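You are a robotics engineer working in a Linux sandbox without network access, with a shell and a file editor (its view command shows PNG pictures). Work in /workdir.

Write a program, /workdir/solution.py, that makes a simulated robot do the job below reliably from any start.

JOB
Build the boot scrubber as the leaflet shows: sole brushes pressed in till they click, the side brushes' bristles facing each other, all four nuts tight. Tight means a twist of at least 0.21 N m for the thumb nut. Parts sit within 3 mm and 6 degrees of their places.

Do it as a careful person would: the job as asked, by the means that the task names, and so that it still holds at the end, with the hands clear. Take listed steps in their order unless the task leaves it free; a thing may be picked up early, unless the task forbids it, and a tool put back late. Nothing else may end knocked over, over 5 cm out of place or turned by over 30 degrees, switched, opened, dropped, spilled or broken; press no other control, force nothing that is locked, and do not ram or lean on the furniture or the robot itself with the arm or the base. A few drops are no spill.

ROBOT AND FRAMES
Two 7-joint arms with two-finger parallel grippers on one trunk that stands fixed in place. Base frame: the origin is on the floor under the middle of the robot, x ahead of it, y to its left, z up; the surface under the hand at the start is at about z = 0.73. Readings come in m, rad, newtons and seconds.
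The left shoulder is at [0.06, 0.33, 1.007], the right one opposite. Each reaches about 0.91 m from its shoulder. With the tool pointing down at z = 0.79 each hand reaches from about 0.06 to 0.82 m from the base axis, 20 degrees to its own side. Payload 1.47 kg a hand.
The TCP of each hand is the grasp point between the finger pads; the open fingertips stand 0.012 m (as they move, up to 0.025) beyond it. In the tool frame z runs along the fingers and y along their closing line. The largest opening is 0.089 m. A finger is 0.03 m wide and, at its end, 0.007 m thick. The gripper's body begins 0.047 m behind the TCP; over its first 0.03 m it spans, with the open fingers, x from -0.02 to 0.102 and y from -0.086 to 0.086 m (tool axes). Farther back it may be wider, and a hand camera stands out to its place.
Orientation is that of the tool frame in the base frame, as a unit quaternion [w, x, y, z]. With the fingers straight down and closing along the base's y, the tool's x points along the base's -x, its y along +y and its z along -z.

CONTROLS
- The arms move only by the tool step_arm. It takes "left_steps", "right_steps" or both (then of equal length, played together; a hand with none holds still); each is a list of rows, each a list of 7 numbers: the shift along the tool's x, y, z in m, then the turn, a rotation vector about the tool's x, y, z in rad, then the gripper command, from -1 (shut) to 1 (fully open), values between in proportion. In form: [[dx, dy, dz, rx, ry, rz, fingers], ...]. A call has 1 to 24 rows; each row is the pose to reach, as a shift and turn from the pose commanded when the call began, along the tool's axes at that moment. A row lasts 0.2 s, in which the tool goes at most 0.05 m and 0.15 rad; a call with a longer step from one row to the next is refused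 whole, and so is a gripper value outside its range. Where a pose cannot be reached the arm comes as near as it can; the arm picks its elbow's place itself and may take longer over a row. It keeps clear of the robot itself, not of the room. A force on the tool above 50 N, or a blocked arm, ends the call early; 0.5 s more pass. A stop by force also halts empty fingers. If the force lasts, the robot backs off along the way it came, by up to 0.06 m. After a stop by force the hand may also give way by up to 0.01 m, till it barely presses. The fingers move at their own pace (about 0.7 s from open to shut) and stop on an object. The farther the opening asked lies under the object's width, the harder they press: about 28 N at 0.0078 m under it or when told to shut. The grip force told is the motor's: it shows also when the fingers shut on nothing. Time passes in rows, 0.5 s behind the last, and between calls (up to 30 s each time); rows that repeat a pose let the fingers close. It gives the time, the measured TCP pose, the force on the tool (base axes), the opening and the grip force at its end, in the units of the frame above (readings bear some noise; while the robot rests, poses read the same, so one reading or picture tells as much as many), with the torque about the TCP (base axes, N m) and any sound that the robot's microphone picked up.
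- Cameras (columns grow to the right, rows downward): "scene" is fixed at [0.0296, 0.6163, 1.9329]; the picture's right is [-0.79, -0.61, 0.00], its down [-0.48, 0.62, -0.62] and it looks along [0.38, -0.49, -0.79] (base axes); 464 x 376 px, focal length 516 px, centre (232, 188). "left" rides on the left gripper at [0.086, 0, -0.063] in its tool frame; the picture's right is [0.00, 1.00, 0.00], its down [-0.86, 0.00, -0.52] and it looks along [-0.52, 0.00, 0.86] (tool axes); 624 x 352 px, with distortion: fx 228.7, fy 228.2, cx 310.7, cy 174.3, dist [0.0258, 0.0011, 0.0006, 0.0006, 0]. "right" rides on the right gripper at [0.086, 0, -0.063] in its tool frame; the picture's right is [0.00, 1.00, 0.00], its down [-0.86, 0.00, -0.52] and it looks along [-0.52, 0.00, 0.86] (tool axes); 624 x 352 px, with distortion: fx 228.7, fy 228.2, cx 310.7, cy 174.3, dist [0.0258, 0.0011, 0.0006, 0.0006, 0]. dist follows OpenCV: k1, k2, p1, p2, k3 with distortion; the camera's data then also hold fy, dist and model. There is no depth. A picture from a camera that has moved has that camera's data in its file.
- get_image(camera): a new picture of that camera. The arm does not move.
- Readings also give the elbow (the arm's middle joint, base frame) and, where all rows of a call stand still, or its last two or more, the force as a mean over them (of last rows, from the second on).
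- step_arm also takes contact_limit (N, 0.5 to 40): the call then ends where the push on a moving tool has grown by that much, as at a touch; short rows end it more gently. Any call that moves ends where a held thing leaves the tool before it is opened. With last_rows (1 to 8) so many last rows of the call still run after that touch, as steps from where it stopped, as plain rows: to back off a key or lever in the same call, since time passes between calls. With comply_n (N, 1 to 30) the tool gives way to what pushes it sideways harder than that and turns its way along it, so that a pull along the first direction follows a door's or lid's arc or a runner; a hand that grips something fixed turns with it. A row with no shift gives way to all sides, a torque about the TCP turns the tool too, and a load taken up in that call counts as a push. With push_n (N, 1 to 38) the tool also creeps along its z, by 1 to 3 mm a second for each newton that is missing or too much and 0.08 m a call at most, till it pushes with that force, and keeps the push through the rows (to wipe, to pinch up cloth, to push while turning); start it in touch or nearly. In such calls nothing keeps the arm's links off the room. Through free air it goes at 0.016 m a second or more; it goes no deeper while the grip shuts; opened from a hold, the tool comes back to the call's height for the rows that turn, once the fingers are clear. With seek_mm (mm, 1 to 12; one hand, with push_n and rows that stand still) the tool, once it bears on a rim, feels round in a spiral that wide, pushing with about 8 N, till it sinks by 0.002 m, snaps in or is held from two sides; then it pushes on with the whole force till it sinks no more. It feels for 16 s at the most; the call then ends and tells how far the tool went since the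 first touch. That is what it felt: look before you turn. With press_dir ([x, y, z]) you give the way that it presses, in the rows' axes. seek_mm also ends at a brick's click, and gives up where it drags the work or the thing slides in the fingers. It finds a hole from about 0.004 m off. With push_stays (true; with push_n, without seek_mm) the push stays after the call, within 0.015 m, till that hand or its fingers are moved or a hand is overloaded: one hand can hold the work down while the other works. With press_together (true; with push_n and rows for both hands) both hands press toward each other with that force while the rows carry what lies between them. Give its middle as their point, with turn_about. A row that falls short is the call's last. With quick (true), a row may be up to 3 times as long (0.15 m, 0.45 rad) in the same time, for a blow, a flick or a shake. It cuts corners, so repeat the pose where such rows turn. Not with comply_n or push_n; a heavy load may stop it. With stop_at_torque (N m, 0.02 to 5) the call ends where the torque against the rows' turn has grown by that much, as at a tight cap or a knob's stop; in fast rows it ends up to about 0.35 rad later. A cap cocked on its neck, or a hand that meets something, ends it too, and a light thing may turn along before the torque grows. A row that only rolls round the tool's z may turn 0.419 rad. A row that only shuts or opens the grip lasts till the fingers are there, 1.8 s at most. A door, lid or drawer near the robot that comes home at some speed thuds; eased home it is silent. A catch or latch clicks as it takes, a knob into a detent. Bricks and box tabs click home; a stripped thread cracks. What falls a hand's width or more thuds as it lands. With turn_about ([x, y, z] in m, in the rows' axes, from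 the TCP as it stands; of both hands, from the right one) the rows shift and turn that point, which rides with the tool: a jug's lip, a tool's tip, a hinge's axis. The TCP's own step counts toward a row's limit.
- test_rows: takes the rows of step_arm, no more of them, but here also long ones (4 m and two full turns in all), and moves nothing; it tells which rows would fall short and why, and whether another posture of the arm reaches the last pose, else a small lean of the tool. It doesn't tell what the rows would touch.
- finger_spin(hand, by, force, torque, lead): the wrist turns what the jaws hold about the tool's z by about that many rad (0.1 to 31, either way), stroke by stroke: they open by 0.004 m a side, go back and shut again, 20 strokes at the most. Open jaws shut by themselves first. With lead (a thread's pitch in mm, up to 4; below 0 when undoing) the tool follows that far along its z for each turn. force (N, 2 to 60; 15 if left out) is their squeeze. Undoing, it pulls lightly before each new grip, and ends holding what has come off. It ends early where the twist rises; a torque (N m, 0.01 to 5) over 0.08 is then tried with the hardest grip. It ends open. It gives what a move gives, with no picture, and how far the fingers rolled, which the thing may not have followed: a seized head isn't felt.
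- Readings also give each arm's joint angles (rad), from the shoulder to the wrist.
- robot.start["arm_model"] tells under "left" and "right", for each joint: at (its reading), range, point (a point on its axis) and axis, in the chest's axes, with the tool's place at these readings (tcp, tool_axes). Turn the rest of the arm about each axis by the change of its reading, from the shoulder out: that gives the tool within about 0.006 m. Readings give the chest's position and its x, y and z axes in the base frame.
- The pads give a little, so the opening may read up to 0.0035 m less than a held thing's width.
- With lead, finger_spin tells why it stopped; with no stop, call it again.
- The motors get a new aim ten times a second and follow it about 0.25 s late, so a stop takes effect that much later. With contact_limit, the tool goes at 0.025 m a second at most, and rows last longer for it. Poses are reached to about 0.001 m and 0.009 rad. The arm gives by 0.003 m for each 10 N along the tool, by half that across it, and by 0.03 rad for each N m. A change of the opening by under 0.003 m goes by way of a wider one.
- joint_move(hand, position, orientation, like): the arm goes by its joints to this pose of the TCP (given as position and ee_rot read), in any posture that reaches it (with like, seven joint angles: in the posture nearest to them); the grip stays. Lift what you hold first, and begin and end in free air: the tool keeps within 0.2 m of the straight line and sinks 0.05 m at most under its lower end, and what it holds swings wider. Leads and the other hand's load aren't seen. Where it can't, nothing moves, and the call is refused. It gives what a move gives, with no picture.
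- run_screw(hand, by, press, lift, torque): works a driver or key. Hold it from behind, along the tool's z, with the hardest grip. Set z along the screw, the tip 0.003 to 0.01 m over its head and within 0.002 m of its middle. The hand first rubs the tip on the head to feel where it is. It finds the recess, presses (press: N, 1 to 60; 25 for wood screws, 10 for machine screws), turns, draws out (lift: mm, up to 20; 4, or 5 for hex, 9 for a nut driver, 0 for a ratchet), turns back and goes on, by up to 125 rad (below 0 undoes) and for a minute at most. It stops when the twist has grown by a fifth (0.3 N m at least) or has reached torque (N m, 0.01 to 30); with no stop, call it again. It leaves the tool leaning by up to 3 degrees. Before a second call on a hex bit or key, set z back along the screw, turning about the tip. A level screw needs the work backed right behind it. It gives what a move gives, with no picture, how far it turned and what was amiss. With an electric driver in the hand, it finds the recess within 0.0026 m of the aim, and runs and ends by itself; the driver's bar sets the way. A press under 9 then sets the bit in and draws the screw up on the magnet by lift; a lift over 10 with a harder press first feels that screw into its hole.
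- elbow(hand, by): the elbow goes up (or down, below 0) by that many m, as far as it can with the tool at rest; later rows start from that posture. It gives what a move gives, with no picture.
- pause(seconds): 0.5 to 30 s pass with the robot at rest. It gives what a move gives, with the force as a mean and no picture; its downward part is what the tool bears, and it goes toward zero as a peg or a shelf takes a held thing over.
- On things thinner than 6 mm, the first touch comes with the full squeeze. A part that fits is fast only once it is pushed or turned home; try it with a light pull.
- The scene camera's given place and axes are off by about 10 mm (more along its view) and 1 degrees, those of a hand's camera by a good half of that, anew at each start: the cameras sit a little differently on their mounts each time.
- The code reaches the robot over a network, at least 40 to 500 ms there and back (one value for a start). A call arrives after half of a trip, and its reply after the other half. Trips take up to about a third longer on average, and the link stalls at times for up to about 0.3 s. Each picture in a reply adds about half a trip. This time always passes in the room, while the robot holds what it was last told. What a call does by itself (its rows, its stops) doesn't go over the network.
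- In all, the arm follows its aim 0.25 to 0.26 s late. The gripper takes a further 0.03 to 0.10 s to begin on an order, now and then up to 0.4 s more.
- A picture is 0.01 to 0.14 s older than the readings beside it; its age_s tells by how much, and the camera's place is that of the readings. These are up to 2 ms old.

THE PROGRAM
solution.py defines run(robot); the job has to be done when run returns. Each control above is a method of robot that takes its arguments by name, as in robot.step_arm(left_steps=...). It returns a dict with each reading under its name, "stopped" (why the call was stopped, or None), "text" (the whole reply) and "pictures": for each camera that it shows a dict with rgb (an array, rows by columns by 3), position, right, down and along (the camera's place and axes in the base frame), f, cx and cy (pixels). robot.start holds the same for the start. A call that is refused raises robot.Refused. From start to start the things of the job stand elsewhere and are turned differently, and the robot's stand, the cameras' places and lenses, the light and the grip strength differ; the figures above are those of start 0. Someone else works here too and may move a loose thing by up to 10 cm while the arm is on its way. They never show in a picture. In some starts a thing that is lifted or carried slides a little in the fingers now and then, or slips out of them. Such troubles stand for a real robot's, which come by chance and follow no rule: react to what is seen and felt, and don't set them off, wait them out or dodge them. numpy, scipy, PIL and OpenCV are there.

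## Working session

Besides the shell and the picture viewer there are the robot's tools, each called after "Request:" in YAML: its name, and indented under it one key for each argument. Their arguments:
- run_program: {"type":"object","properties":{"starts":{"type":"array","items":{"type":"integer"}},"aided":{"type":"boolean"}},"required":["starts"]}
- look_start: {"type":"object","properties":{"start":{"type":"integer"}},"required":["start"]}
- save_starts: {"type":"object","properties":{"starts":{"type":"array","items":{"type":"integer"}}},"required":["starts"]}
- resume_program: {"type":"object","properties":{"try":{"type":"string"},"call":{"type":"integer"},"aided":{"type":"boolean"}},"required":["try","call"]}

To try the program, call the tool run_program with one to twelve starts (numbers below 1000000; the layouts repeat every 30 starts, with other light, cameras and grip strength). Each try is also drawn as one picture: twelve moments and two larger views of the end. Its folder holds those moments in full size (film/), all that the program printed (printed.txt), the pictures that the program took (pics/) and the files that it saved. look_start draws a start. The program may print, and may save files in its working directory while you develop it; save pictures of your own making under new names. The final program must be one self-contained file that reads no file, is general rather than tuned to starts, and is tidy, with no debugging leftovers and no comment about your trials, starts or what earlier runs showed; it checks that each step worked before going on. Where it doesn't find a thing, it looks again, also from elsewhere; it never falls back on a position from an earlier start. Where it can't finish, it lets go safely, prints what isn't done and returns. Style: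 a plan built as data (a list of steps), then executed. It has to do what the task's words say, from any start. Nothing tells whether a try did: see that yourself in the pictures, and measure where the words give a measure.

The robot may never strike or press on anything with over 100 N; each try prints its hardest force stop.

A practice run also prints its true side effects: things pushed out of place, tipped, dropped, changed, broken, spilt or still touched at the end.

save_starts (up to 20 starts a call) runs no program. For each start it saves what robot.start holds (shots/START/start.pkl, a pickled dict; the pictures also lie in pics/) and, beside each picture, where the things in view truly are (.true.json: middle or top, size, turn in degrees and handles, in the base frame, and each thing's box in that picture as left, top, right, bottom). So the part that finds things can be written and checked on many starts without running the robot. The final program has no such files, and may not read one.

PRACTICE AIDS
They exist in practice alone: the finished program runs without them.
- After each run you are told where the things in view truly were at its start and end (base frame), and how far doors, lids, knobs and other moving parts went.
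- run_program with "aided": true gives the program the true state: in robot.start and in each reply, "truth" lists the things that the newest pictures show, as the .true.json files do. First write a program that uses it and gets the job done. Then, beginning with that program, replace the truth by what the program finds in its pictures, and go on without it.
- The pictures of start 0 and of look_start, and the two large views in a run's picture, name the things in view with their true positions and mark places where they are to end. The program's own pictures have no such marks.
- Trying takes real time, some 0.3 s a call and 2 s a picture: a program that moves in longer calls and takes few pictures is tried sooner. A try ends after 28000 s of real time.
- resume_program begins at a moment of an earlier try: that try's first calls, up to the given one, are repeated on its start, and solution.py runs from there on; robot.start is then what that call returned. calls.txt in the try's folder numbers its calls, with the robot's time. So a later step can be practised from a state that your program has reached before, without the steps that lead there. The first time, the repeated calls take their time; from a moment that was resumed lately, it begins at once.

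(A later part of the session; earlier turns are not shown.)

```bash
cd /workdir; cat src/s1_geometry.py src/s3_arm.py
```

```text
"""Builds the boot scrubber in the order of its leaflet.

Both hand cameras are first calibrated on the scrubber's base. The loose parts are then found by
their colours and fitted with edge models. PLAN lists the fifteen fittings; for each one a part,
an arm and a grasp are chosen, and every step is checked by sight or by feel before the next.
"""
import contextlib
import functools
import itertools
from dataclasses import dataclass

import cv2
import numpy as np
from scipy import ndimage
from scipy.spatial.transform import Rotation


class Setback(Exception):
    """Something did not go as planned; the table is looked over again and the step retried."""


class Refusal(Setback):
    """The robot refused a call, and nothing has moved."""


# ------------------------------------------------------------------------------------ poses

X, Y, Z = np.eye(3)


def turn(vector):
    return cv2.Rodrigues(np.asarray(vector, float))[0]


def turn_of(matrix):
    return Rotation.from_matrix(matrix[:3, :3]).as_rotvec()


def pose(position=(0, 0, 0), rotation=np.eye(3)):
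    frame = np.eye(4)
    frame[:3, :3], frame[:3, 3] = rotation, position
    return frame


def spin(vector):
    return pose(rotation=turn(vector))


def inverse(frame):
    return pose(-frame[:3, :3].T @ frame[:3, 3], frame[:3, :3].T)


def carry(frame, points):
    return np.asarray(points) @ frame[:3, :3].T + frame[:3, 3]


def shifted(frame, shift):
    return pose(shift) @ frame


def twisted(frame, twist, centre):
    """The frame turned about a point by twist[3:] and shifted by twist[:3]."""
    return pose(centre + twist[:3]) @ spin(twist[3:]) @ pose(-centre) @ frame


def between(first, second, share):
    step = inverse(first) @ second
    return first @ pose(share * step[:3, 3], turn(share * turn_of(step)))


def downward(yaw, pitch=0.0):
    """Tool orientation with the fingers down; a positive pitch lifts the camera."""
    return turn(yaw * Z) @ turn(pitch * Y) @ np.diag([-1.0, 1.0, -1.0])


def heading(direction):
    return np.arctan2(direction[1], direction[0])


def length(vectors):
    return np.linalg.norm(vectors, axis=-1)


def unit(vectors):
    return vectors / np.maximum(length(vectors), 1e-12)[..., None]


def angle(first, second):
    return float(np.arccos(np.clip(first @ second, -1, 1)))


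def ramp(values, low, high):
    return np.clip((values - low) / (high - low), 0, 1)


# ----------------------------------------------------------------------------------- solids

class Solids:
    """A bundle of boxes and cylinders, for clearances and for lines of sight."""

    def __init__(self, frames=(), halves=(), rounds=()):
        self.frames = np.reshape(frames, (-1, 4, 4))
        self.halves = np.reshape(halves, (-1, 3))
        self.rounds = np.array(rounds, bool)

    def __add__(self, other):
        return Solids(np.r_[self.frames, other.frames], np.r_[self.halves, other.halves],
                      np.r_[self.rounds, other.rounds])

    def at(self, frame):
        return Solids(frame @ self.frames, self.halves, self.rounds)

    def grown(self, margin):
        return Solids(self.frames, self.halves + margin, self.rounds)

    def _local(self, points):
        return (points[None] - self.frames[:, None, :3, 3]) @ self.frames[:, :3, :3]

    def _distances(self, points):
        local = self._local(points)
        over = np.abs(local) - self.halves[:, None]
        radial = np.hypot(local[self.rounds, :, 0], local[self.rounds, :, 1])
        over[self.rounds, :, 0] = radial - self.halves[self.rounds, :1]
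        over[self.rounds, :, 1] = -1
        return length(np.maximum(over, 0)) + np.minimum(over.max(2), 0)

    def near(self, point, radius):
        keep = self._distances(np.array([point]))[:, 0] < radius
        return Solids(self.frames[keep], self.halves[keep], self.rounds[keep])

    def distance(self, points):
        """Signed distance of each point from the nearest solid."""
        return self._distances(points).min(0, initial=1.0)

    def hide(self, eye, points):
        """Which points cannot be seen from the eye."""
        origin = self._local(eye[None])
        ray = self._local(points) - origin + 1e-12
        first, second = (self.halves[:, None] - origin) / ray, (-self.halves[:, None] - origin) / ray
        enter, leave = np.minimum(first, second).max(2), np.maximum(first, second).min(2)
        origin, ray = origin[self.rounds, :, :2], ray[self.rounds, :, :2]
        nearest = np.clip(-(origin * ray).sum(2) / (ray * ray).sum(2), enter[self.rounds], leave[self.rounds])
        hit = (enter < leave) & (enter > 0) & (enter < 1)
        hit[self.rounds] &= length(origin + np.minimum(nearest, 1)[..., None] * ray) < self.halves[self.rounds, :1]
        return hit.any(0)

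    def skin(self, spacing):
        """Points that cover the surfaces."""
        clouds = []
        for frame, half, is_round in zip(self.frames, self.halves, self.rounds):
            axes = [np.linspace(-1, 1, 1 + int(np.ceil(2 * h / spacing))) for h in half]
            cloud = np.stack(np.meshgrid(*axes), -1).reshape(-1, 3)
            cloud = cloud[np.abs(cloud).max(1) == 1]
            if is_round:
                cloud[:, :2] = unit(cloud[:, :2]) * np.abs(cloud[:, :2]).max(1)[:, None]
            clouds.append(carry(frame, cloud * half))
        return np.concatenate(clouds)


def box(xs, ys, zs):
    spans = np.array([xs, ys, zs], float)
    return Solids(pose(spans.mean(1)), np.ptp(spans, axis=1) / 2, [False])


def cylinder(radius, zs, x=0.0, y=0.0):
    return Solids(pose([x, y, np.mean(zs)]), [radius, radius, np.ptp(zs) / 2], [True])


def beam(first, second, across, width, thickness):
    """A box from one point to another, `width` wide in the direction `across`."""
    first, second = np.array(first, float), np.array(second, float)
    along = unit(second - first)
    across = unit(across - along * (across @ along))
    frame = pose((first + second) / 2, np.c_[across, np.cross(along, across), along])
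    return Solids(frame, [width / 2, thickness / 2, length(second - first) / 2], [False])


def bundle(solids):
    return sum(solids, Solids())


def clearance(solids, points):
    return solids.distance(points).min()


def span(half, middle=0.0):
    return middle - half, middle + half


def either_way(*values):
    return [0.0] + [sign * value for value in values for sign in (1, -1)]


# ------------------------------------------------------------------------------ edge models

# Weights of red, green and blue whose sum is higher inside an outline than outside it;
# a 1 at the end asks for the hue alone, whatever the shade. ANY takes every change of colour.
ANY = (0, 0, 0, 0)
BRIGHT, DARK, GREEN = (0.5, 0, 0.5, 0), (-0.3, -0.4, -0.3, 0), (0, 1, -1, 0)
WOOD, WOOD_HUE = (1, 0, -1, 0), (1, 0, -1, 1)
RED, RED_HUE, BRASS_HUE = (1, 0, 0, 0), (1, -1, 0, 1), (-1, 1, 0, 1)


def rectangle(xs, ys):
    (left, right), (low, high) = sorted(xs), sorted(ys)
    return np.array([[left, low], [right, low], [right, high], [left, high]])


def circle(radius, x=0.0, y=0.0):
    sides = 24 if radius > 0.006 else 16
    angles = np.arange(sides) * 2 * np.pi / sides
    return np.c_[np.cos(angles), np.sin(angles)] * radius / np.cos(np.pi / sides) + [x, y]


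def edge(first, second, out, faces, colour, weight, crease=False):
    """Rows of: point, tangent, outward direction, both face normals, colour, weight, crease."""
    count = max(1, round(length(second - first) / 0.004))
    rest = np.r_[unit(second - first), unit(out), faces[0], faces[1], colour, weight, crease]
    return [np.r_[first + (second - first) * (k + 0.5) / count, rest] for k in range(count)]


def sides_of(corners, z):
    corners = np.c_[corners, np.full(len(corners), z)]
    return [(a, b, np.cross(unit(b - a), Z)) for a, b in zip(corners, np.roll(corners, -1, 0))]


def face(corners, z, facing, colour, weight=1.0):
    """The outline of a flat patch that faces up (1) or down (-1)."""
    return [row for a, b, out in sides_of(corners, z)
            for row in edge(a, b, out, (facing * Z, 0 * Z), colour, weight)]


def prism(corners, zs, colour, weight=1.0, crease=False, ends=True):
    """A prism's edges, which count on its silhouette, or as creases between a lit and a shaded face.

    Without `ends` the silhouette is that of its sides alone.
    """
    sides, rise, rows = sides_of(corners, zs[0]), (zs[1] - zs[0]) * Z, []
    for (a, b, out), (_, _, beyond) in zip(sides, sides[1:] + sides[:1]):
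        rows += edge(a, b, ends * out - Z, (out, ends * -Z), colour, weight, crease)
        rows += edge(a + rise, b + rise, ends * out + Z, (out, ends * Z), colour, weight, crease)
        rows += edge(b, b + rise, out + beyond, (out, beyond), colour, weight, crease)
    return rows


def turned(rows, frame):
    rows = np.array(rows)
    vectors = rows[:, 3:15].reshape(-1, 4, 3) @ frame[:3, :3].T
    return list(np.c_[carry(frame, rows[:, :3]), vectors.reshape(-1, 12), rows[:, 15:]])


# ------------------------------------------------------------------------------ the gripper

OPEN = 0.0889
CAMERA_TILT = np.arcsin(0.5175)
CAMERA = pose([0.086, 0, -0.0632], turn(-CAMERA_TILT * Y) @ turn(np.pi / 2 * Z))
HAND = bundle([
    box(span(0.028), span(0.053), (-0.078, -0.047)), box(span(0.037), span(0.054), (-0.16, -0.078)),
    box((-0.058, -0.03), span(0.015), (-0.125, -0.077)), cylinder(0.05, (-0.29, -0.16)),
    beam([0.083, 0, -0.069], [0.101, 0, -0.094], Y, 0.03, 0.026),
    beam([0.09, 0, -0.089], [0.037, 0, -0.121], Y, 0.016, 0.012)])
HAND_SKIN = HAND.skin(0.014)


def fingertip(gap):
    """How far the fingertips stand beyond the TCP; they swing on a link."""
    return np.sqrt(0.055 ** 2 - (gap / 2 - 0.0081) ** 2) - 0.030


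def fingers(gap):
    half, tip = gap / 2, fingertip(gap)
    knee = [0, np.interp(half, [0, 0.018, 0.0445], [0.047, 0.063, 0.080]),
            np.interp(half, [0, 0.018, 0.0445], [-0.041, -0.048, -0.060])]
    finger = bundle([
        box(span(0.016), (half, half + 0.007), (tip - 0.009, tip)),
        box(span(0.016), (half, half + 0.0135), (tip - 0.042, tip - 0.008)),
        beam([0, half + 0.008, tip - 0.042], [0, 0.02 + 0.35 * (half - 0.008), -0.05], X, 0.028, 0.013),
        beam([0, half + 0.009, tip - 0.048], knee, X, 0.014, 0.014),
        beam(knee, [0, 0.05, -0.085], X, 0.014, 0.016)])
    return finger + finger.at(spin(np.pi * Z))


@functools.cache
def finger_skin_of(millimetres):
    return fingers(millimetres / 1000).skin(0.0065)


def finger_skin(gap):
    return finger_skin_of(round(1000 * gap))


# ------------------------------------------------------------------------------ the station
# Its frame lies on the floor under the middle of the scrubber's base.

TABLE = 0.730
BOARD = TABLE + 0.012
PLATE = BOARD + 0.010
STUD_TOP = PLATE + 0.099
BOARD_SPAN = (-0.215, 0.145), span(0.44)
PLATE_SPAN = span(0.135), span(0.12)
POCKETS = (-0.062, 0.0, 0.062)
SLOTS = (-0.12, 0.12)
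STUDS = [(x, y) for y in (0.092, -0.092) for x in (0.065, -0.065)]


def bracket(x, y, inner, wall, reach):
    """The three walls of a U that opens toward the middle of the base."""
    end, outer = y + np.sign(y) * wall, inner + wall
    return [((x - outer, x + outer), (y, end))] + [
        ((x + side * inner, x + side * outer), (y - np.sign(y) * reach, y)) for side in (-1, 1)]


POCKET_WALLS = [w for x in POCKETS for y in span(0.0605) for w in bracket(x, y, 0.0185, 0.003, 0.030)]
SLOT_WALLS = [w for x in SLOTS for y in span(0.0705) for w in bracket(x, y, 0.0035, 0.004, 0.020)]
POCKET_TOP, SLOT_TOP = PLATE + 0.0075, PLATE + 0.0195
BASE_EDGES = np.array(
    [row for w in POCKET_WALLS for row in face(rectangle(*w), POCKET_TOP, 1, BRIGHT)]
    + [row for w in SLOT_WALLS for row in face(rectangle(*w), SLOT_TOP, 1, BRIGHT)]
    + prism(rectangle(*PLATE_SPAN), (BOARD, PLATE), GREEN, 0.3))
STUD_SOLIDS = bundle(cylinder(0.004, (PLATE, STUD_TOP), x, y) for x, y in STUDS)
FLOORS = bundle([box((-0.25, 0.6), (-0.62, 0.8), (TABLE - 0.04, TABLE)),
                 box(*BOARD_SPAN, (TABLE, BOARD)), box(*PLATE_SPAN, (BOARD, PLATE))])
FITTINGS = bundle(
    [box(*w, (PLATE, POCKET_TOP)) for w in POCKET_WALLS] + [box(*w, (PLATE, SLOT_TOP)) for w in SLOT_WALLS]
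    + [box(BOARD_SPAN[0], span(0.006, y), (BOARD, BOARD + 0.014)) for y in span(0.434)]
    + [box(span(0.011, x), span(0.017, y), (BOARD, BOARD + 0.014))
       for x in (-0.105, -0.035) for y in span(0.062, -0.30)]
    + [cylinder(0.004, (BOARD, BOARD + 0.014), -0.17, y) for y in (0.205, 0.265, 0.325, 0.385)])
WALLS = bundle([box((-0.8, 0.8), (-0.9, -0.605), (TABLE, 1.8)), box(span(0.35), (-0.62, -0.55), (0.995, 1.065)),
                box((0.56, 0.8), span(0.9), (TABLE, 1.8))])
LEAFLET_WIDTH, LEAFLET_LEAN = 0.424, 0.48
LEAFLET = box((-0.008, 0.16), span(LEAFLET_WIDTH / 2 + 0.008), (0, 0.31))
TRUNK = bundle([box((-0.2, 0.16), span(0.45), (0.6, 0.75))]
               + [cylinder(0.115, (0.75, 1.08), 0.06, y) for y in span(0.33)])


# -------------------------------------------------------------------------------- the parts
# A part's frame lies in the middle of its underside, x along it and z up, as it is fitted.

@dataclass(eq=False)
class Kind:
    name: str
    count: int
    solids: Solids
    edges: list
    middle: tuple
    is_round: bool = False
    close_edges: list = None  # for the close view of the part between the fingers
    lying_edges: list = None  # for the part on its side, where other faces catch the light

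    def __post_init__(self):
        self.close_edges, self.lying_edges = (np.array(own or self.edges) for own in (self.close_edges, self.lying_edges))
        self.edges, self.middle = np.array(self.edges), np.array(self.middle)
        self.skin = self.solids.skin(0.006)


def both_ends(corners, height, colour, weight=1.0):
    return face(corners, height, 1, colour, weight) + face(corners, 0, -1, colour, weight)


SOLE_BLOCK = box(span(0.06), span(0.018), (0, 0.018))
SOLE = Kind('sole brush', 3, SOLE_BLOCK + box(span(0.057), span(0.016), (0.018, 0.04)),
            prism(rectangle(span(0.06), span(0.018)), (0.0024, 0.0185), WOOD_HUE)
            + prism(rectangle(span(0.0604), span(0.0185)), (0.0024, 0.0185), WOOD, 0.5, crease=True)
            + prism(rectangle(span(0.0555), span(0.0137)), (0.018, 0.038), DARK, 0.2),
            (0, 0, 0.02), close_edges=prism(rectangle(span(0.06), span(0.018)), (0.0004, 0.0176), WOOD_HUE),
            lying_edges=prism(rectangle(span(0.0597), span(0.0176)), (0.0004, 0.0178), RED)
            + prism(rectangle(span(0.06), span(0.018)), (0, 0.018), RED, 0.5, crease=True)
            + prism(rectangle(span(0.0555), span(0.0137)), (0.018, 0.038), WOOD_HUE, 0.2))
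# A bar's ends count three times, since they tell it from other bright lines and grey strips.
BAR_OUTLINE = [row for row in prism(rectangle(span(0.07), span(0.0027)), (0.0003, 0.0472), ANY)
               for _ in range(1 if row[3] else 3)]
BAR_TOP = face(rectangle(span(0.0697), span(0.0023)), 0.047, 1, BRIGHT)
BAR = Kind('mud bar', 2, box(span(0.07), span(0.003), (0, 0.048)), BAR_TOP + BAR_OUTLINE, (0, 0, 0.024),
           close_edges=face(rectangle(span(0.07), span(0.003)), 0.046, 1, BRIGHT), lying_edges=BAR_OUTLINE)
SLEEVE = Kind('sleeve', 4, cylinder(0.01, (0, 0.045)),
              both_ends(circle(0.0098), 0.045, BRIGHT) + both_ends(circle(0.0041), 0.045, DARK),
              (0, 0, 0.0225), True, lying_edges=prism(circle(0.0093), (0.0003, 0.0447), BRIGHT, ends=False))
SIDE_BLOCK = box(span(0.095), span(0.013), (0, 0.04))
SIDE = Kind('side brush', 2, SIDE_BLOCK + box(span(0.086), (0.013, 0.038), (0.003, 0.037)),
            prism(rectangle(span(0.095), span(0.0132)), (0.0007, 0.04), WOOD)
            + prism(rectangle(span(0.0952), span(0.0134)), (0, 0.04), WOOD, 0.5, crease=True)
            + [row for x in span(0.065) for row in both_ends(circle(0.0045, x), 0.04, DARK, 2)]
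            + prism(rectangle(span(0.087), (0.013, 0.038)), (0.005, 0.035), DARK, 0.2),
            (0, 0.0125, 0.02))
NUT = Kind('thumb nut', 4, cylinder(0.0075, (0, 0.005)) + cylinder(0.015, (0.005, 0.016)),
           prism(circle(0.0146), (0.0062, 0.0148), RED_HUE)
           + prism(circle(0.0146), (0.0062, 0.0148), RED, 0.5, crease=True)
           + face(circle(0.0071), 0.016, 1, BRASS_HUE) + both_ends(circle(0.0038), 0.016, DARK)
           + prism(circle(0.0075), (0, 0.005), BRASS_HUE, 0.5),
           (0, 0, 0.008), True)
KINDS = (SOLE, BAR, SLEEVE, SIDE, NUT)


# --------------------------------------------------------------------------------- the arms

CLICKS = {'snap', 'click'}
GIVE = np.array([0.00015, 0.00015, 0.0003, 0.03, 0.03, 0.03])  # of an arm pointing down, per N and per N m


class Chain:
    """The kinematics of one arm, which is kept with its elbow straight up as far as may be."""

    SWIVEL = 2  # the joint that takes the elbow aside

    def __init__(self, model, chest):
        self.home, self.limits = np.array(model['at']), np.array(model['range'])
        self.points, self.axes = carry(chest, model['point']), unit(np.array(model['axis']) @ chest[:3, :3].T)
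        self.tool = chest @ pose(model['tcp'], Rotation.from_matrix(np.transpose(model['tool_axes'])).as_matrix())
        self.shoulder = self.points[0]

    def forward(self, angles):
        """The tool's pose, and a point on each joint's axis with its direction."""
        rotation, shift, points, axes = np.eye(3), np.zeros(3), [], []
        for point, axis, change in zip(self.points, self.axes, angles - self.home):
            points.append(rotation @ point + shift)
            axes.append(rotation @ axis)
            rotation = rotation @ turn(axis * change)
            shift = points[-1] - rotation @ point
        return pose(shift, rotation) @ self.tool, np.array(points), np.array(axes)

    def forearm(self, angles):
        """Points from the elbow to the wrist."""
        _, joints, _ = self.forward(angles)
        return np.linspace(joints[3], joints[5], 9)

    def wrist(self, target):
        flange = carry(target, -0.247 * Z)
        outward = flange - self.shoulder
        return flange - 0.076 * unit(outward - target[:3, 2] * (outward @ target[:3, 2]))

    def stretch(self, target):
        return length(self.wrist(target) - self.shoulder)

    def room(self, angles):
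        return np.minimum(angles - self.limits[:, 0], self.limits[:, 1] - angles).min()

    def approach(self, angles, target, may_swivel):
        """The posture in which the least motion of the joints brings the tool to a pose, or None."""
        for _ in range(40):
            frame, points, axes = self.forward(angles)
            error = np.r_[target[:3, 3] - frame[:3, 3], 0.3 * turn_of(target[:3, :3] @ frame[:3, :3].T)]
            if length(error) < 2e-4:
                return angles
            jacobian = np.r_[np.cross(axes, frame[:3, 3] - points).T, 0.3 * axes.T]
            jacobian[:, self.SWIVEL] *= may_swivel
            step = jacobian.T @ np.linalg.solve(jacobian @ jacobian.T + 1e-4 * np.eye(6), error)
            angles = angles + step * min(1, 0.5 / np.abs(step[:6]).max())
        return None

    def solve(self, target, margin=0.04):
        """Joint angles for a pose of the tool, or None if it is out of comfortable reach."""
        if not 0.13 < self.stretch(target) < 0.642:
            return None
        bearing = heading(self.wrist(target) - self.shoulder) * self.axes[0, 2]
        angles = self.approach(np.array([bearing, 0.2, 0, 1.9, 0, 1.0, 0]), target, may_swivel=False)
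        if angles is None:
            return None
        angles[6] = (angles[6] + np.pi) % (2 * np.pi) - np.pi
        return angles if self.room(angles) > margin and angles[3] > 0.6 and angles[5] > 0.15 else None


class Arm:
    """One arm with its gripper and camera. `aim` is the commanded pose, `pose` the measured one."""

    def __init__(self, robot, name):
        start = robot.start
        self.robot, self.name, self.side = robot, name, 1 if name == 'left' else -1
        self.chain = Chain(start['arm_model'][name], pose(start['chest position'], np.transpose(start['chest axes'])))
        self.mount, self.bias, self.gain = CAMERA.copy(), np.zeros(6), np.ones(3, np.float32)
        self.rest = pose([0.30, self.side * 0.36, 1.22], downward(self.side * np.pi / 2))
        self.opening, self.sounds = OPEN, set()
        self.held, self.move = None, None  # the part in the tool's frame, and the move that took it
        self.read(start)
        self.aim = self.pose.copy()

    def read(self, reply):
        w, x, y, z = reply[self.name + '_ee_rot']
        self.pose = pose(reply[self.name + '_position'], Rotation.from_quat([x, y, z, w]).as_matrix())
        self.force = np.array(reply[self.name + '_contact_force'])
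        self.torque = np.array(reply[self.name + '_ft_torque'])
        self.angles = np.array(reply[self.name + '_joint angles'])
        self.gap = reply[self.name + '_finger_gap']

    def call(self, control, **arguments):
        """Runs a control and returns why it was stopped, or ''."""
        try:
            reply = getattr(self.robot, control)(**arguments)
        except self.robot.Refused as refusal:
            raise Refusal(f'{control} was refused: {refusal}')
        self.read(reply)
        self.sounds |= {word for line in reply['text'].splitlines() if line.startswith('heard')
                        for word in line.replace(',', ' ').split()}
        stopped = reply['stopped'] or ''
        if 'left the tool' in stopped:
            self.aim = self.pose.copy()
            raise Setback(f'the part slipped from the {self.name} hand')
        return stopped

    def rows(self, targets, **options):
        steps = [inverse(self.aim) @ target for target in targets]
        grip = float(np.clip(2 * self.opening / OPEN - 1, -1, 1))
        rows = [[*step[:3, 3].tolist(), *turn_of(step).tolist(), grip] for step in steps]
        return self.call('step_arm', **{self.name + '_steps': rows}, **options)

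    def is_off(self):
        error = inverse(self.pose) @ self.aim
        return length(error[:3, 3]) > 0.003 or length(turn_of(error)) > 0.018

    def arrive(self, target):
        """Notes the commanded pose. A push may have displaced it, which shows once the hand is free."""
        self.aim = target
        if self.is_off() and length(self.force) < 3:
            self.call('pause', seconds=0.5)
            if self.is_off():
                self.aim = self.pose.copy()

    def line(self, target, step=0.03, settle=0, touch=None):
        """Moves straight to a pose. With `touch` it stops at that force; tells whether it arrived."""
        start, move = self.aim, inverse(self.aim) @ target
        count = int(np.ceil(max(min(length(move[:3, 3]) / step, 24 - settle), length(turn_of(move)) / 0.12, 1)))
        targets = [between(start, target, (k + 1) / count) for k in range(count)] + [target] * settle
        stopped = self.rows(targets, **({'contact_limit': touch} if touch else {}))
        if not stopped:
            self.arrive(target)
        elif "on the row's line" in stopped:
            way = target[:3, 3] - start[:3, 3]
            share = (self.pose[:3, 3] - start[:3, 3]) @ way / max(way @ way, 1e-12)
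            self.aim = between(start, target, np.clip(share, 0, 1))
        else:
            self.aim = self.pose.copy()
            if not touch:
                raise Setback(f'the {self.name} arm was stopped: {stopped}')
        return not stopped

    def follow(self, targets, touch):
        """Passes through a list of poses, unless it meets something with that force. Tells whether it arrived."""
        for first in range(0, len(targets), 24):
            stretch = targets[first:first + 24]
            if self.rows(stretch, contact_limit=touch):
                self.aim = self.pose.copy()
                return False
            self.arrive(stretch[-1])
            if length(self.pose[:3, 3] - stretch[-1][:3, 3]) > 0.015:
                raise Setback(f'the {self.name} hand fell short on its way')
        return True

    def sink(self, depth):
        """Goes gently down till it touches, by `depth` at most."""
        count = int(np.ceil(max(depth, 0.001) / 0.03))
        for _ in range(count):
            if not self.line(shifted(self.aim, -depth / count * Z), step=0.00125, touch=3):
                return

    def swing(self, target, angles):
        """Goes to a pose by the joints. Tells whether the robot found a way there."""
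        x, y, z, w = Rotation.from_matrix(target[:3, :3]).as_quat().tolist()
        try:
            stopped = self.call('joint_move', hand=self.name, position=target[:3, 3].tolist(),
                                orientation=[w, x, y, z], like=angles.tolist())
        except Refusal:
            return False
        self.aim = self.pose.copy() if stopped else target
        if stopped:
            raise Setback(f'the {self.name} arm was stopped: {stopped}')
        return True

    def raise_elbow(self):
        if abs(self.angles[Chain.SWIVEL]) > 0.25:
            with contextlib.suppress(Refusal):
                self.call('elbow', hand=self.name, by=0.2)

    def grip(self, opening):
        self.opening = min(opening, OPEN)
        if self.rows([self.aim]):
            self.aim = self.pose.copy()

    def exact(self, target):
        """The aim that brings the tool to a nearby pose, given how it lags behind its present aim."""
        lag = np.r_[self.aim[:3, 3] - self.pose[:3, 3], turn_of(self.aim[:3, :3] @ self.pose[:3, :3].T)]
        return twisted(target, np.clip(lag, -0.003, 0.003), target[:3, 3])

    def press(self, force, seek=None):
        """Pushes straight down and eases off; with `seek` it first feels round for a hole that many mm away."""
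        self.rows([self.aim] * 3, push_n=force, press_dir=(-self.aim[2, :3]).tolist(),
                  **({'seek_mm': seek} if seek else {}))
        pressed = self.aim = self.pose.copy()
        if length(self.force) > 4 or length(self.torque) > 0.3:
            self.aim = twisted(pressed, -GIVE * np.r_[self.force, self.torque], pressed[:3, 3])
            self.line(pressed, step=0.005)

    def is_empty(self):
        return self.gap < 0.003

    def holds_squarely(self):
        grasp = self.move.grasp
        return not self.is_empty() if grasp.is_rough else -0.0045 < self.gap - grasp.width < 0.002

    def has_clicked(self):
        return bool(self.sounds & CLICKS)

    def height_over(self, goal):
        return (self.pose @ self.held.pose)[2, 3] - goal[2, 3]

    def tool_for(self, goal, height):
        """The tool's pose that holds the part at some height over a goal."""
        return shifted(goal, height * Z) @ inverse(self.held.pose)

    def solids(self):
        """The hand and the arm's links, where they stand now."""
        _, joints, _ = self.chain.forward(self.angles)
        links = [beam(a, b, unit(np.cross(b - a, Z + 0.01)), 0.11, 0.11) for a, b in (joints[[0, 3]], joints[[3, 5]])]
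        return (fingers(self.gap) + HAND).at(self.pose) + bundle(links)

    def load(self):
        return self.held.solids.at(self.pose) if self.held else Solids()

    def outline(self):
        """Points on the hand and on what it holds, in the tool's frame."""
        points = [HAND_SKIN, finger_skin(self.gap)[::3]]
        return np.concatenate(points + ([carry(self.held.pose, self.held.kind.skin[::2])] if self.held else []))
```

```bash
cd /workdir; cat src/s2_vision.py
```

```text
# ----------------------------------------------------------------------------------- vision

BOARD_BLUE = np.array([88, 108, 136], np.float32)
ZOOM = 4


def finer(grid):
    return cv2.resize(grid.astype(np.float32), None, fx=ZOOM, fy=ZOOM)


class View:
    """A picture from a hand's camera, with what the robot itself hides in it."""

    def __init__(self, arm, picture, robot_solids):
        self.arm, self.raw, self.blockers = arm, np.asarray(picture['rgb'], np.float32), robot_solids
        axes = Rotation.from_matrix(np.c_[picture['right'], picture['down'], picture['along']]).as_matrix()
        self.stated = pose(picture['position'], axes) @ inverse(CAMERA)
        self.offset = arm.pose[:3, 3] - self.stated[:3, 3]
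        self.focal = np.array([picture['f'], picture['fy']])
        self.centre = np.array([picture['cx'], picture['cy']]) - 0.5
        self.lens = picture['dist']

    @property
    def tool(self):
        return pose(self.arm.bias[:3]) @ self.stated @ pose(self.arm.bias[3:])

    @property
    def camera(self):
        return self.tool @ self.arm.mount

    def project(self, points):
        """Pixels of the points, and whether each lies within the picture."""
        local = carry(inverse(self.camera), points)
        x, y = np.moveaxis(local[..., :2] / np.maximum(local[..., 2:], 1e-3), -1, 0)
        k1, k2, p1, p2, _ = self.lens
        square = x * x + y * y
        radial = 1 + square * (k1 + k2 * square)
        bent = np.stack([x * radial + 2 * p1 * x * y + p2 * (square + 2 * x * x),
                         y * radial + 2 * p2 * x * y + p1 * (square + 2 * y * y)], -1)
        pixels = np.clip(bent * self.focal + self.centre, -1e4, 1e4)
        inside = (local[..., 2] > 0.015) & ((pixels > 2) & (pixels < np.array(self.raw.shape[1::-1]) - 3)).all(-1)
        return pixels, inside

    def colours(self, pixels):
        """Balanced colours, capped alike in all channels so that overexposed white stays white."""
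        raw = cv2.remap(self.raw, pixels.astype(np.float32), None, cv2.INTER_LINEAR, borderMode=cv2.BORDER_REPLICATE)
        return np.minimum(raw * self.arm.gain, 255 * self.arm.gain.min())

    def mask(self, test, known):
        """Where the picture passes a colour test; that counts for little on the robot and on known things."""
        rays = (np.mgrid[4:self.raw.shape[1]:8, 4:self.raw.shape[0]:8].T - self.centre) / self.focal
        ends = carry(self.camera, 0.6 * np.insert(rays.reshape(-1, 2), 2, 1, axis=1))
        is_known = (self.blockers + known).hide(self.camera[:3, 3], ends).reshape(rays.shape[:2])
        limit = cv2.resize(np.where(is_known, 0.4, 1.0), self.raw.shape[1::-1])
        return cv2.GaussianBlur(np.minimum(test(self.raw * self.arm.gain), limit).astype(np.float32), (0, 0), 2)

    def from_above(self, grid):
        """The picture laid on a grid of points, made finer by ZOOM, and how much each cell counts."""
        pixels, seen = self.project(grid)
        eye = self.camera[:3, 3]
        seen[seen] = ~self.blockers.grown(0.003).hide(eye, grid[seen])
        weight = cv2.erode((seen * ramp(length(grid - eye), 0.6, 0.4)).astype(np.float32), np.ones((3, 3)))
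        return self.colours(finer(pixels)), finer(weight)

    def match(self, edges, frame, reach, own=Solids(), others=Solids()):
        """Seeks the model's visible edges in the picture, `reach` metres to either side.

        Returns the edge points, the pixels that each moves across its edge per metre, the offsets
        found in pixels (nan where there is no edge) and the weights.
        """
        eye = self.camera[:3, 3]
        points = carry(frame, edges[:, :3])
        tangent, out, first, second = np.moveaxis(edges[:, 3:15].reshape(-1, 4, 3) @ frame[:3, :3].T, 1, 0)
        sight = unit(eye - points)
        front, back = (first * sight).sum(1), (second * sight).sum(1)
        pixels, inside = self.project(points)
        crease, lighter = edges[:, 20] > 0, first[:, 2] - second[:, 2]
        shows = np.where(crease, (np.minimum(front, back) > 0.2) & (np.abs(lighter) > 0.6),
                         np.where(second.any(1), front * back < 0, front > 0.2))
        index = np.flatnonzero(inside & shows)
        outside = points[index] + 0.0015 * out[index] + 0.002 * sight[index]
        out = np.where(crease[:, None], (second - first) * lighter[:, None], out)
        index = index[~(self.blockers.grown(0.0015) + others + own.at(frame).grown(-0.0005)).hide(eye, outside)]
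        if not len(index):
            return np.zeros((0, 3)), np.zeros((0, 3)), np.zeros(0), np.zeros(0)
        points, pixels = points[index], pixels[index]
        rates = np.stack([self.project(points + 1e-4 * axis)[0] - pixels for axis in np.eye(3)], -1) / 1e-4
        along = np.einsum('nij,nj->ni', rates, tangent[index])
        normal = unit(along[:, ::-1] * [1, -1])
        normal *= np.sign(np.einsum('ni,nij,nj->n', normal, rates, out[index]))[:, None]
        rates = np.einsum('ni,nij->nj', normal, rates)

        spread = np.clip(reach * length(rates), 1.5, 14)
        steps = np.arange(-np.ceil(spread.max()) - 3, np.ceil(spread.max()) + 3.1, 0.5)
        colours = self.colours(pixels[:, None] + steps[None, :, None] * normal[:, None])
        profile = (colours * edges[index, None, 15:18]).sum(2) * (350 / (colours.sum(2) + 60)) ** edges[index, 18:19]
        drop = -5 * ndimage.gaussian_filter1d(profile, 1.4, axis=1, order=1)
        is_any = ~edges[index, 15:18].any(1)
        drop[is_any] = 4 * length(ndimage.gaussian_filter1d(colours[is_any], 1.4, axis=1, order=1))
        peaks = (drop > np.roll(drop, 1, 1)) & (drop >= np.roll(drop, -1, 1)) & (np.abs(steps) <= spread[:, None])
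        merit = np.where(peaks, drop * np.exp(-0.7 * (steps / spread[:, None]) ** 2), 0)
        rows, best = np.arange(len(index)), np.clip(merit.argmax(1), 1, len(steps) - 2)
        before, top, after = (drop[rows, best + k] for k in (-1, 0, 1))
        offsets = steps[best] + 0.25 * (before - after) / np.minimum(before - 2 * top + after, -1e-6)
        offsets[(merit[rows, best] <= 0) | (top < 11)] = np.nan
        weights = edges[index, 19] * np.minimum(length(along) / 500, 1)
        return points, rates, offsets, weights


def twist_rates(points, rates, centre):
    return np.c_[rates, np.cross(points - centre, rates)]


def robust_step(jacobian, offsets, weights, scale, stiffness, pull):
    """A least-squares step that ignores outliers and is drawn toward `pull` by `stiffness`."""
    found = ~np.isnan(offsets)
    jacobian, offsets, weights = jacobian[found], offsets[found], weights[found]
    step = np.zeros(len(pull))
    for _ in range(4):
        trust = weights / (1 + ((offsets - jacobian @ step) / scale) ** 2)
        weighted = jacobian.T * trust
        step = np.linalg.solve(weighted @ jacobian + stiffness, weighted @ offsets + stiffness @ pull)
    return step


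def stiffness_of(spreads, axes=np.eye(3)):
    """How firmly a pose is known: three shifts and three turns along the given axes."""
    both = np.kron(np.eye(2), axes)
    return both @ np.diag(np.array(spreads, float) ** -2) @ both.T


def agreement(offsets, weights):
    """The share of the expected edges that the pictures show, and how many were expected."""
    close = np.nan_to_num(np.exp(-0.5 * (offsets / 0.8) ** 2))
    return float(close @ weights / (weights.sum() + 2)), float(weights.sum())


def fit(views, edges, frame, centre, stiffness, reaches, own=Solids(), others=Solids()):
    """Moves a model onto its edges in the pictures. Returns its pose, agreement and evidence."""
    start = frame

    def matches(reach):
        return [np.concatenate(column) for column in zip(*(v.match(edges, frame, reach, own, others) for v in views))]

    for reach in reaches:
        points, rates, offsets, weights = matches(reach)
        middle = carry(frame, centre)
        pull = np.r_[carry(start, centre) - middle, turn_of(start[:3, :3] @ frame[:3, :3].T)]
        step = robust_step(twist_rates(points, rates, middle), offsets, weights, max(0.5, 350 * reach), stiffness, pull)
        frame = twisted(frame, step, middle)
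    return (frame, *agreement(*matches(0.002)[2:]))


def level_grid(frame, xs, ys, z, pitch):
    x, y = np.meshgrid(*(np.mean(ends) + pitch * np.arange(-count, count + 1) for ends in (xs, ys)
                         for count in [round(np.ptp(ends) / pitch / 2)]), indexing='ij')
    return carry(frame, np.stack([x, y, np.full(x.shape, z)], -1))


def channels(rgb):
    return (*np.moveaxis(rgb, -1, 0), rgb.sum(-1) + 30)


def is_green(rgb):
    red, green, blue, total = channels(rgb)
    return ramp((green - red) / total, 0.05, 0.09) * ramp((green - blue) / total, 0.0, 0.04)


def white_balance(views):
    """The gains that give the work board its usual blue."""
    pixels = np.concatenate([view.raw[::2, ::2].reshape(-1, 3) for view in views]) + 0.5
    blueness = pixels[:, 2] / (pixels[:, 0] + pixels[:, 1] + 60)
    board = blueness >= np.quantile(blueness, 0.98)
    for _ in range(3):
        red, green, blue = (pixels * BOARD_BLUE / np.median(pixels[board], 0)).T
        board |= (blue > 1.15 * green) & (blue > 1.33 * red) & (blue > 50)
    return BOARD_BLUE / np.median(pixels[board], 0)


def consensus(views, grid, test):
    """For each cell of the finer grid, the share of the pictures in which it passes a colour test."""
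    votes, count = 0, 0
    for view in views:
        rgb, weight = view.from_above(grid)
        if weight.any():
            votes, count = votes + test(rgb) * weight, count + weight
    return votes / np.maximum(count, 0.5) + np.zeros_like(finer(grid)[..., 0])


def stencil(solids, yaw, reach, pitch):
    """A filter that averages over the footprint of some solids."""
    points = level_grid(spin(-yaw * Z), span(reach), span(reach), 0, pitch)
    inside = ramp(solids.distance(points.reshape(-1, 3)), pitch / 2, -pitch / 2).reshape(points.shape[:2])
    return (inside / inside.sum()).astype(np.float32)


def best_match(picture, grid, filters):
    """For each cell the best score among filters for several yaws, and that yaw's frames."""
    scores = np.stack([cv2.filter2D(picture, -1, kernel, borderType=cv2.BORDER_CONSTANT) for kernel in filters.values()])
    cells, yaws = finer(grid), np.array(list(filters))[scores.argmax(0)]
    return scores.max(0), lambda index: pose(cells[index], turn(yaws[index] * Z))


def peak(score):
    return np.unravel_index(score.argmax(), score.shape)


def find_plate(views):
    """The station's frame, roughly, from the base's green plate; None if that is not in view."""
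    pitch, plate = 0.004, box(*PLATE_SPAN, span(1))
    grid = level_grid(np.eye(4), (0.1, 1.0), span(0.6), PLATE, ZOOM * pitch)
    score, frame = best_match(consensus(views, grid, lambda rgb: is_green(rgb) - 0.4), grid,
                              {yaw: stencil(plate, yaw, 0.19, pitch) for yaw in np.linspace(-0.4, 0.4, 21)})
    return shifted(frame(peak(score)), -PLATE * Z) if score.max() > 0.2 else None


@functools.cache
def bracket_stencils(pitch):
    walls = bundle(box(*wall, span(1)) for wall in POCKET_WALLS)
    return {yaw: stencil(walls, yaw, 0.09, pitch) for yaw in np.linspace(-0.06, 0.06, 7)}


def find_brackets(view, station):
    """How well the base's bright brackets can be matched in one picture, and the station's frame for that."""
    pitch = 0.001
    grid = level_grid(np.eye(4), span(0.12), span(0.104), POCKET_TOP, ZOOM * pitch)
    rgb, weight = view.from_above(carry(station, grid))
    white = rgb.min(2)
    score, frame = best_match(np.clip(white - cv2.GaussianBlur(white, (0, 0), 4), -40, 40) * weight, grid,
                              bracket_stencils(pitch))
    score[length(finer(grid)[..., :2]) > 0.03] = -np.inf
    return score.max(), station @ shifted(frame(peak(score)), -POCKET_TOP * Z)


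def adjust(arm, views, guesses, station, mount, reach, scale, firmness):
    """One joint step for the station's frame and the camera, which is near `mount`. Returns the new frame."""
    blocks = []
    for view, guess in zip(views, guesses):
        points, rates, offsets, weights = view.match(BASE_EDGES, guess, reach, others=STUD_SOLIDS.at(guess))
        offsets = offsets + (rates * (points - carry(station @ inverse(guess), points))).sum(1)
        own_axes = np.kron(np.eye(2), view.camera[:3, :3])
        blocks.append((np.c_[twist_rates(points, rates, station[:3, 3]),
                             -twist_rates(points, rates, view.camera[:3, 3]) @ own_axes], offsets, weights))
    stiffness = firmness * np.diag(np.array([1, 1, 1e-6, 1e-6, 1e-6, 1] + [0.005] * 3 + [0.007] * 3) ** -2.0)
    drift = inverse(arm.mount) @ mount
    step = robust_step(*map(np.concatenate, zip(*blocks)), scale, stiffness,
                       np.r_[np.zeros(6), drift[:3, 3], turn_of(drift)])
    arm.mount = arm.mount @ pose(step[6:9], turn(step[9:]))
    return twisted(station, step[:6], station[:3, 3])


def bias_of(views):
    """By how much the arm's readings differ from its camera's: one shift in the room, one in the hand."""
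    rates = np.concatenate([np.c_[np.eye(3), view.stated[:3, :3]] for view in views])
    return np.linalg.solve(rates.T @ rates + 0.05 * np.eye(6), rates.T @ np.ravel([view.offset for view in views]))


def calibrate(arm, close_views, other_views, station):
    """Fits the camera's mount and the station's frame together. Returns the frame."""
    arm.gain, arm.bias, trials = white_balance(close_views), bias_of(close_views + other_views), []
    for depth in np.linspace(-0.024, 0.024, 9):
        arm.mount = CAMERA @ pose(depth * Z)
        scores, guesses = zip(*(find_brackets(view, station) for view in close_views))
        trials.append((sum(scores), arm.mount, guesses))
    _, mount, guesses = max(trials, key=lambda trial: trial[0])
    arm.mount = mount
    station = pose(np.median([guess[:3, 3] for guess in guesses], 0),
                   turn(np.median([turn_of(guess) for guess in guesses], 0)))
    station = adjust(arm, close_views, guesses, station, mount, 0.003, 5, 100)
    for reach in (0.003, 0.002):
        station = adjust(arm, close_views, [station] * len(close_views), station, mount, reach, 1.5, 100)
    views = close_views + other_views
    for reach in (0.003, 0.003, 0.002, 0.0015, 0.001):
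        station = adjust(arm, views, [station] * len(views), station, mount, reach, 400 * reach, 3)
    return station
```

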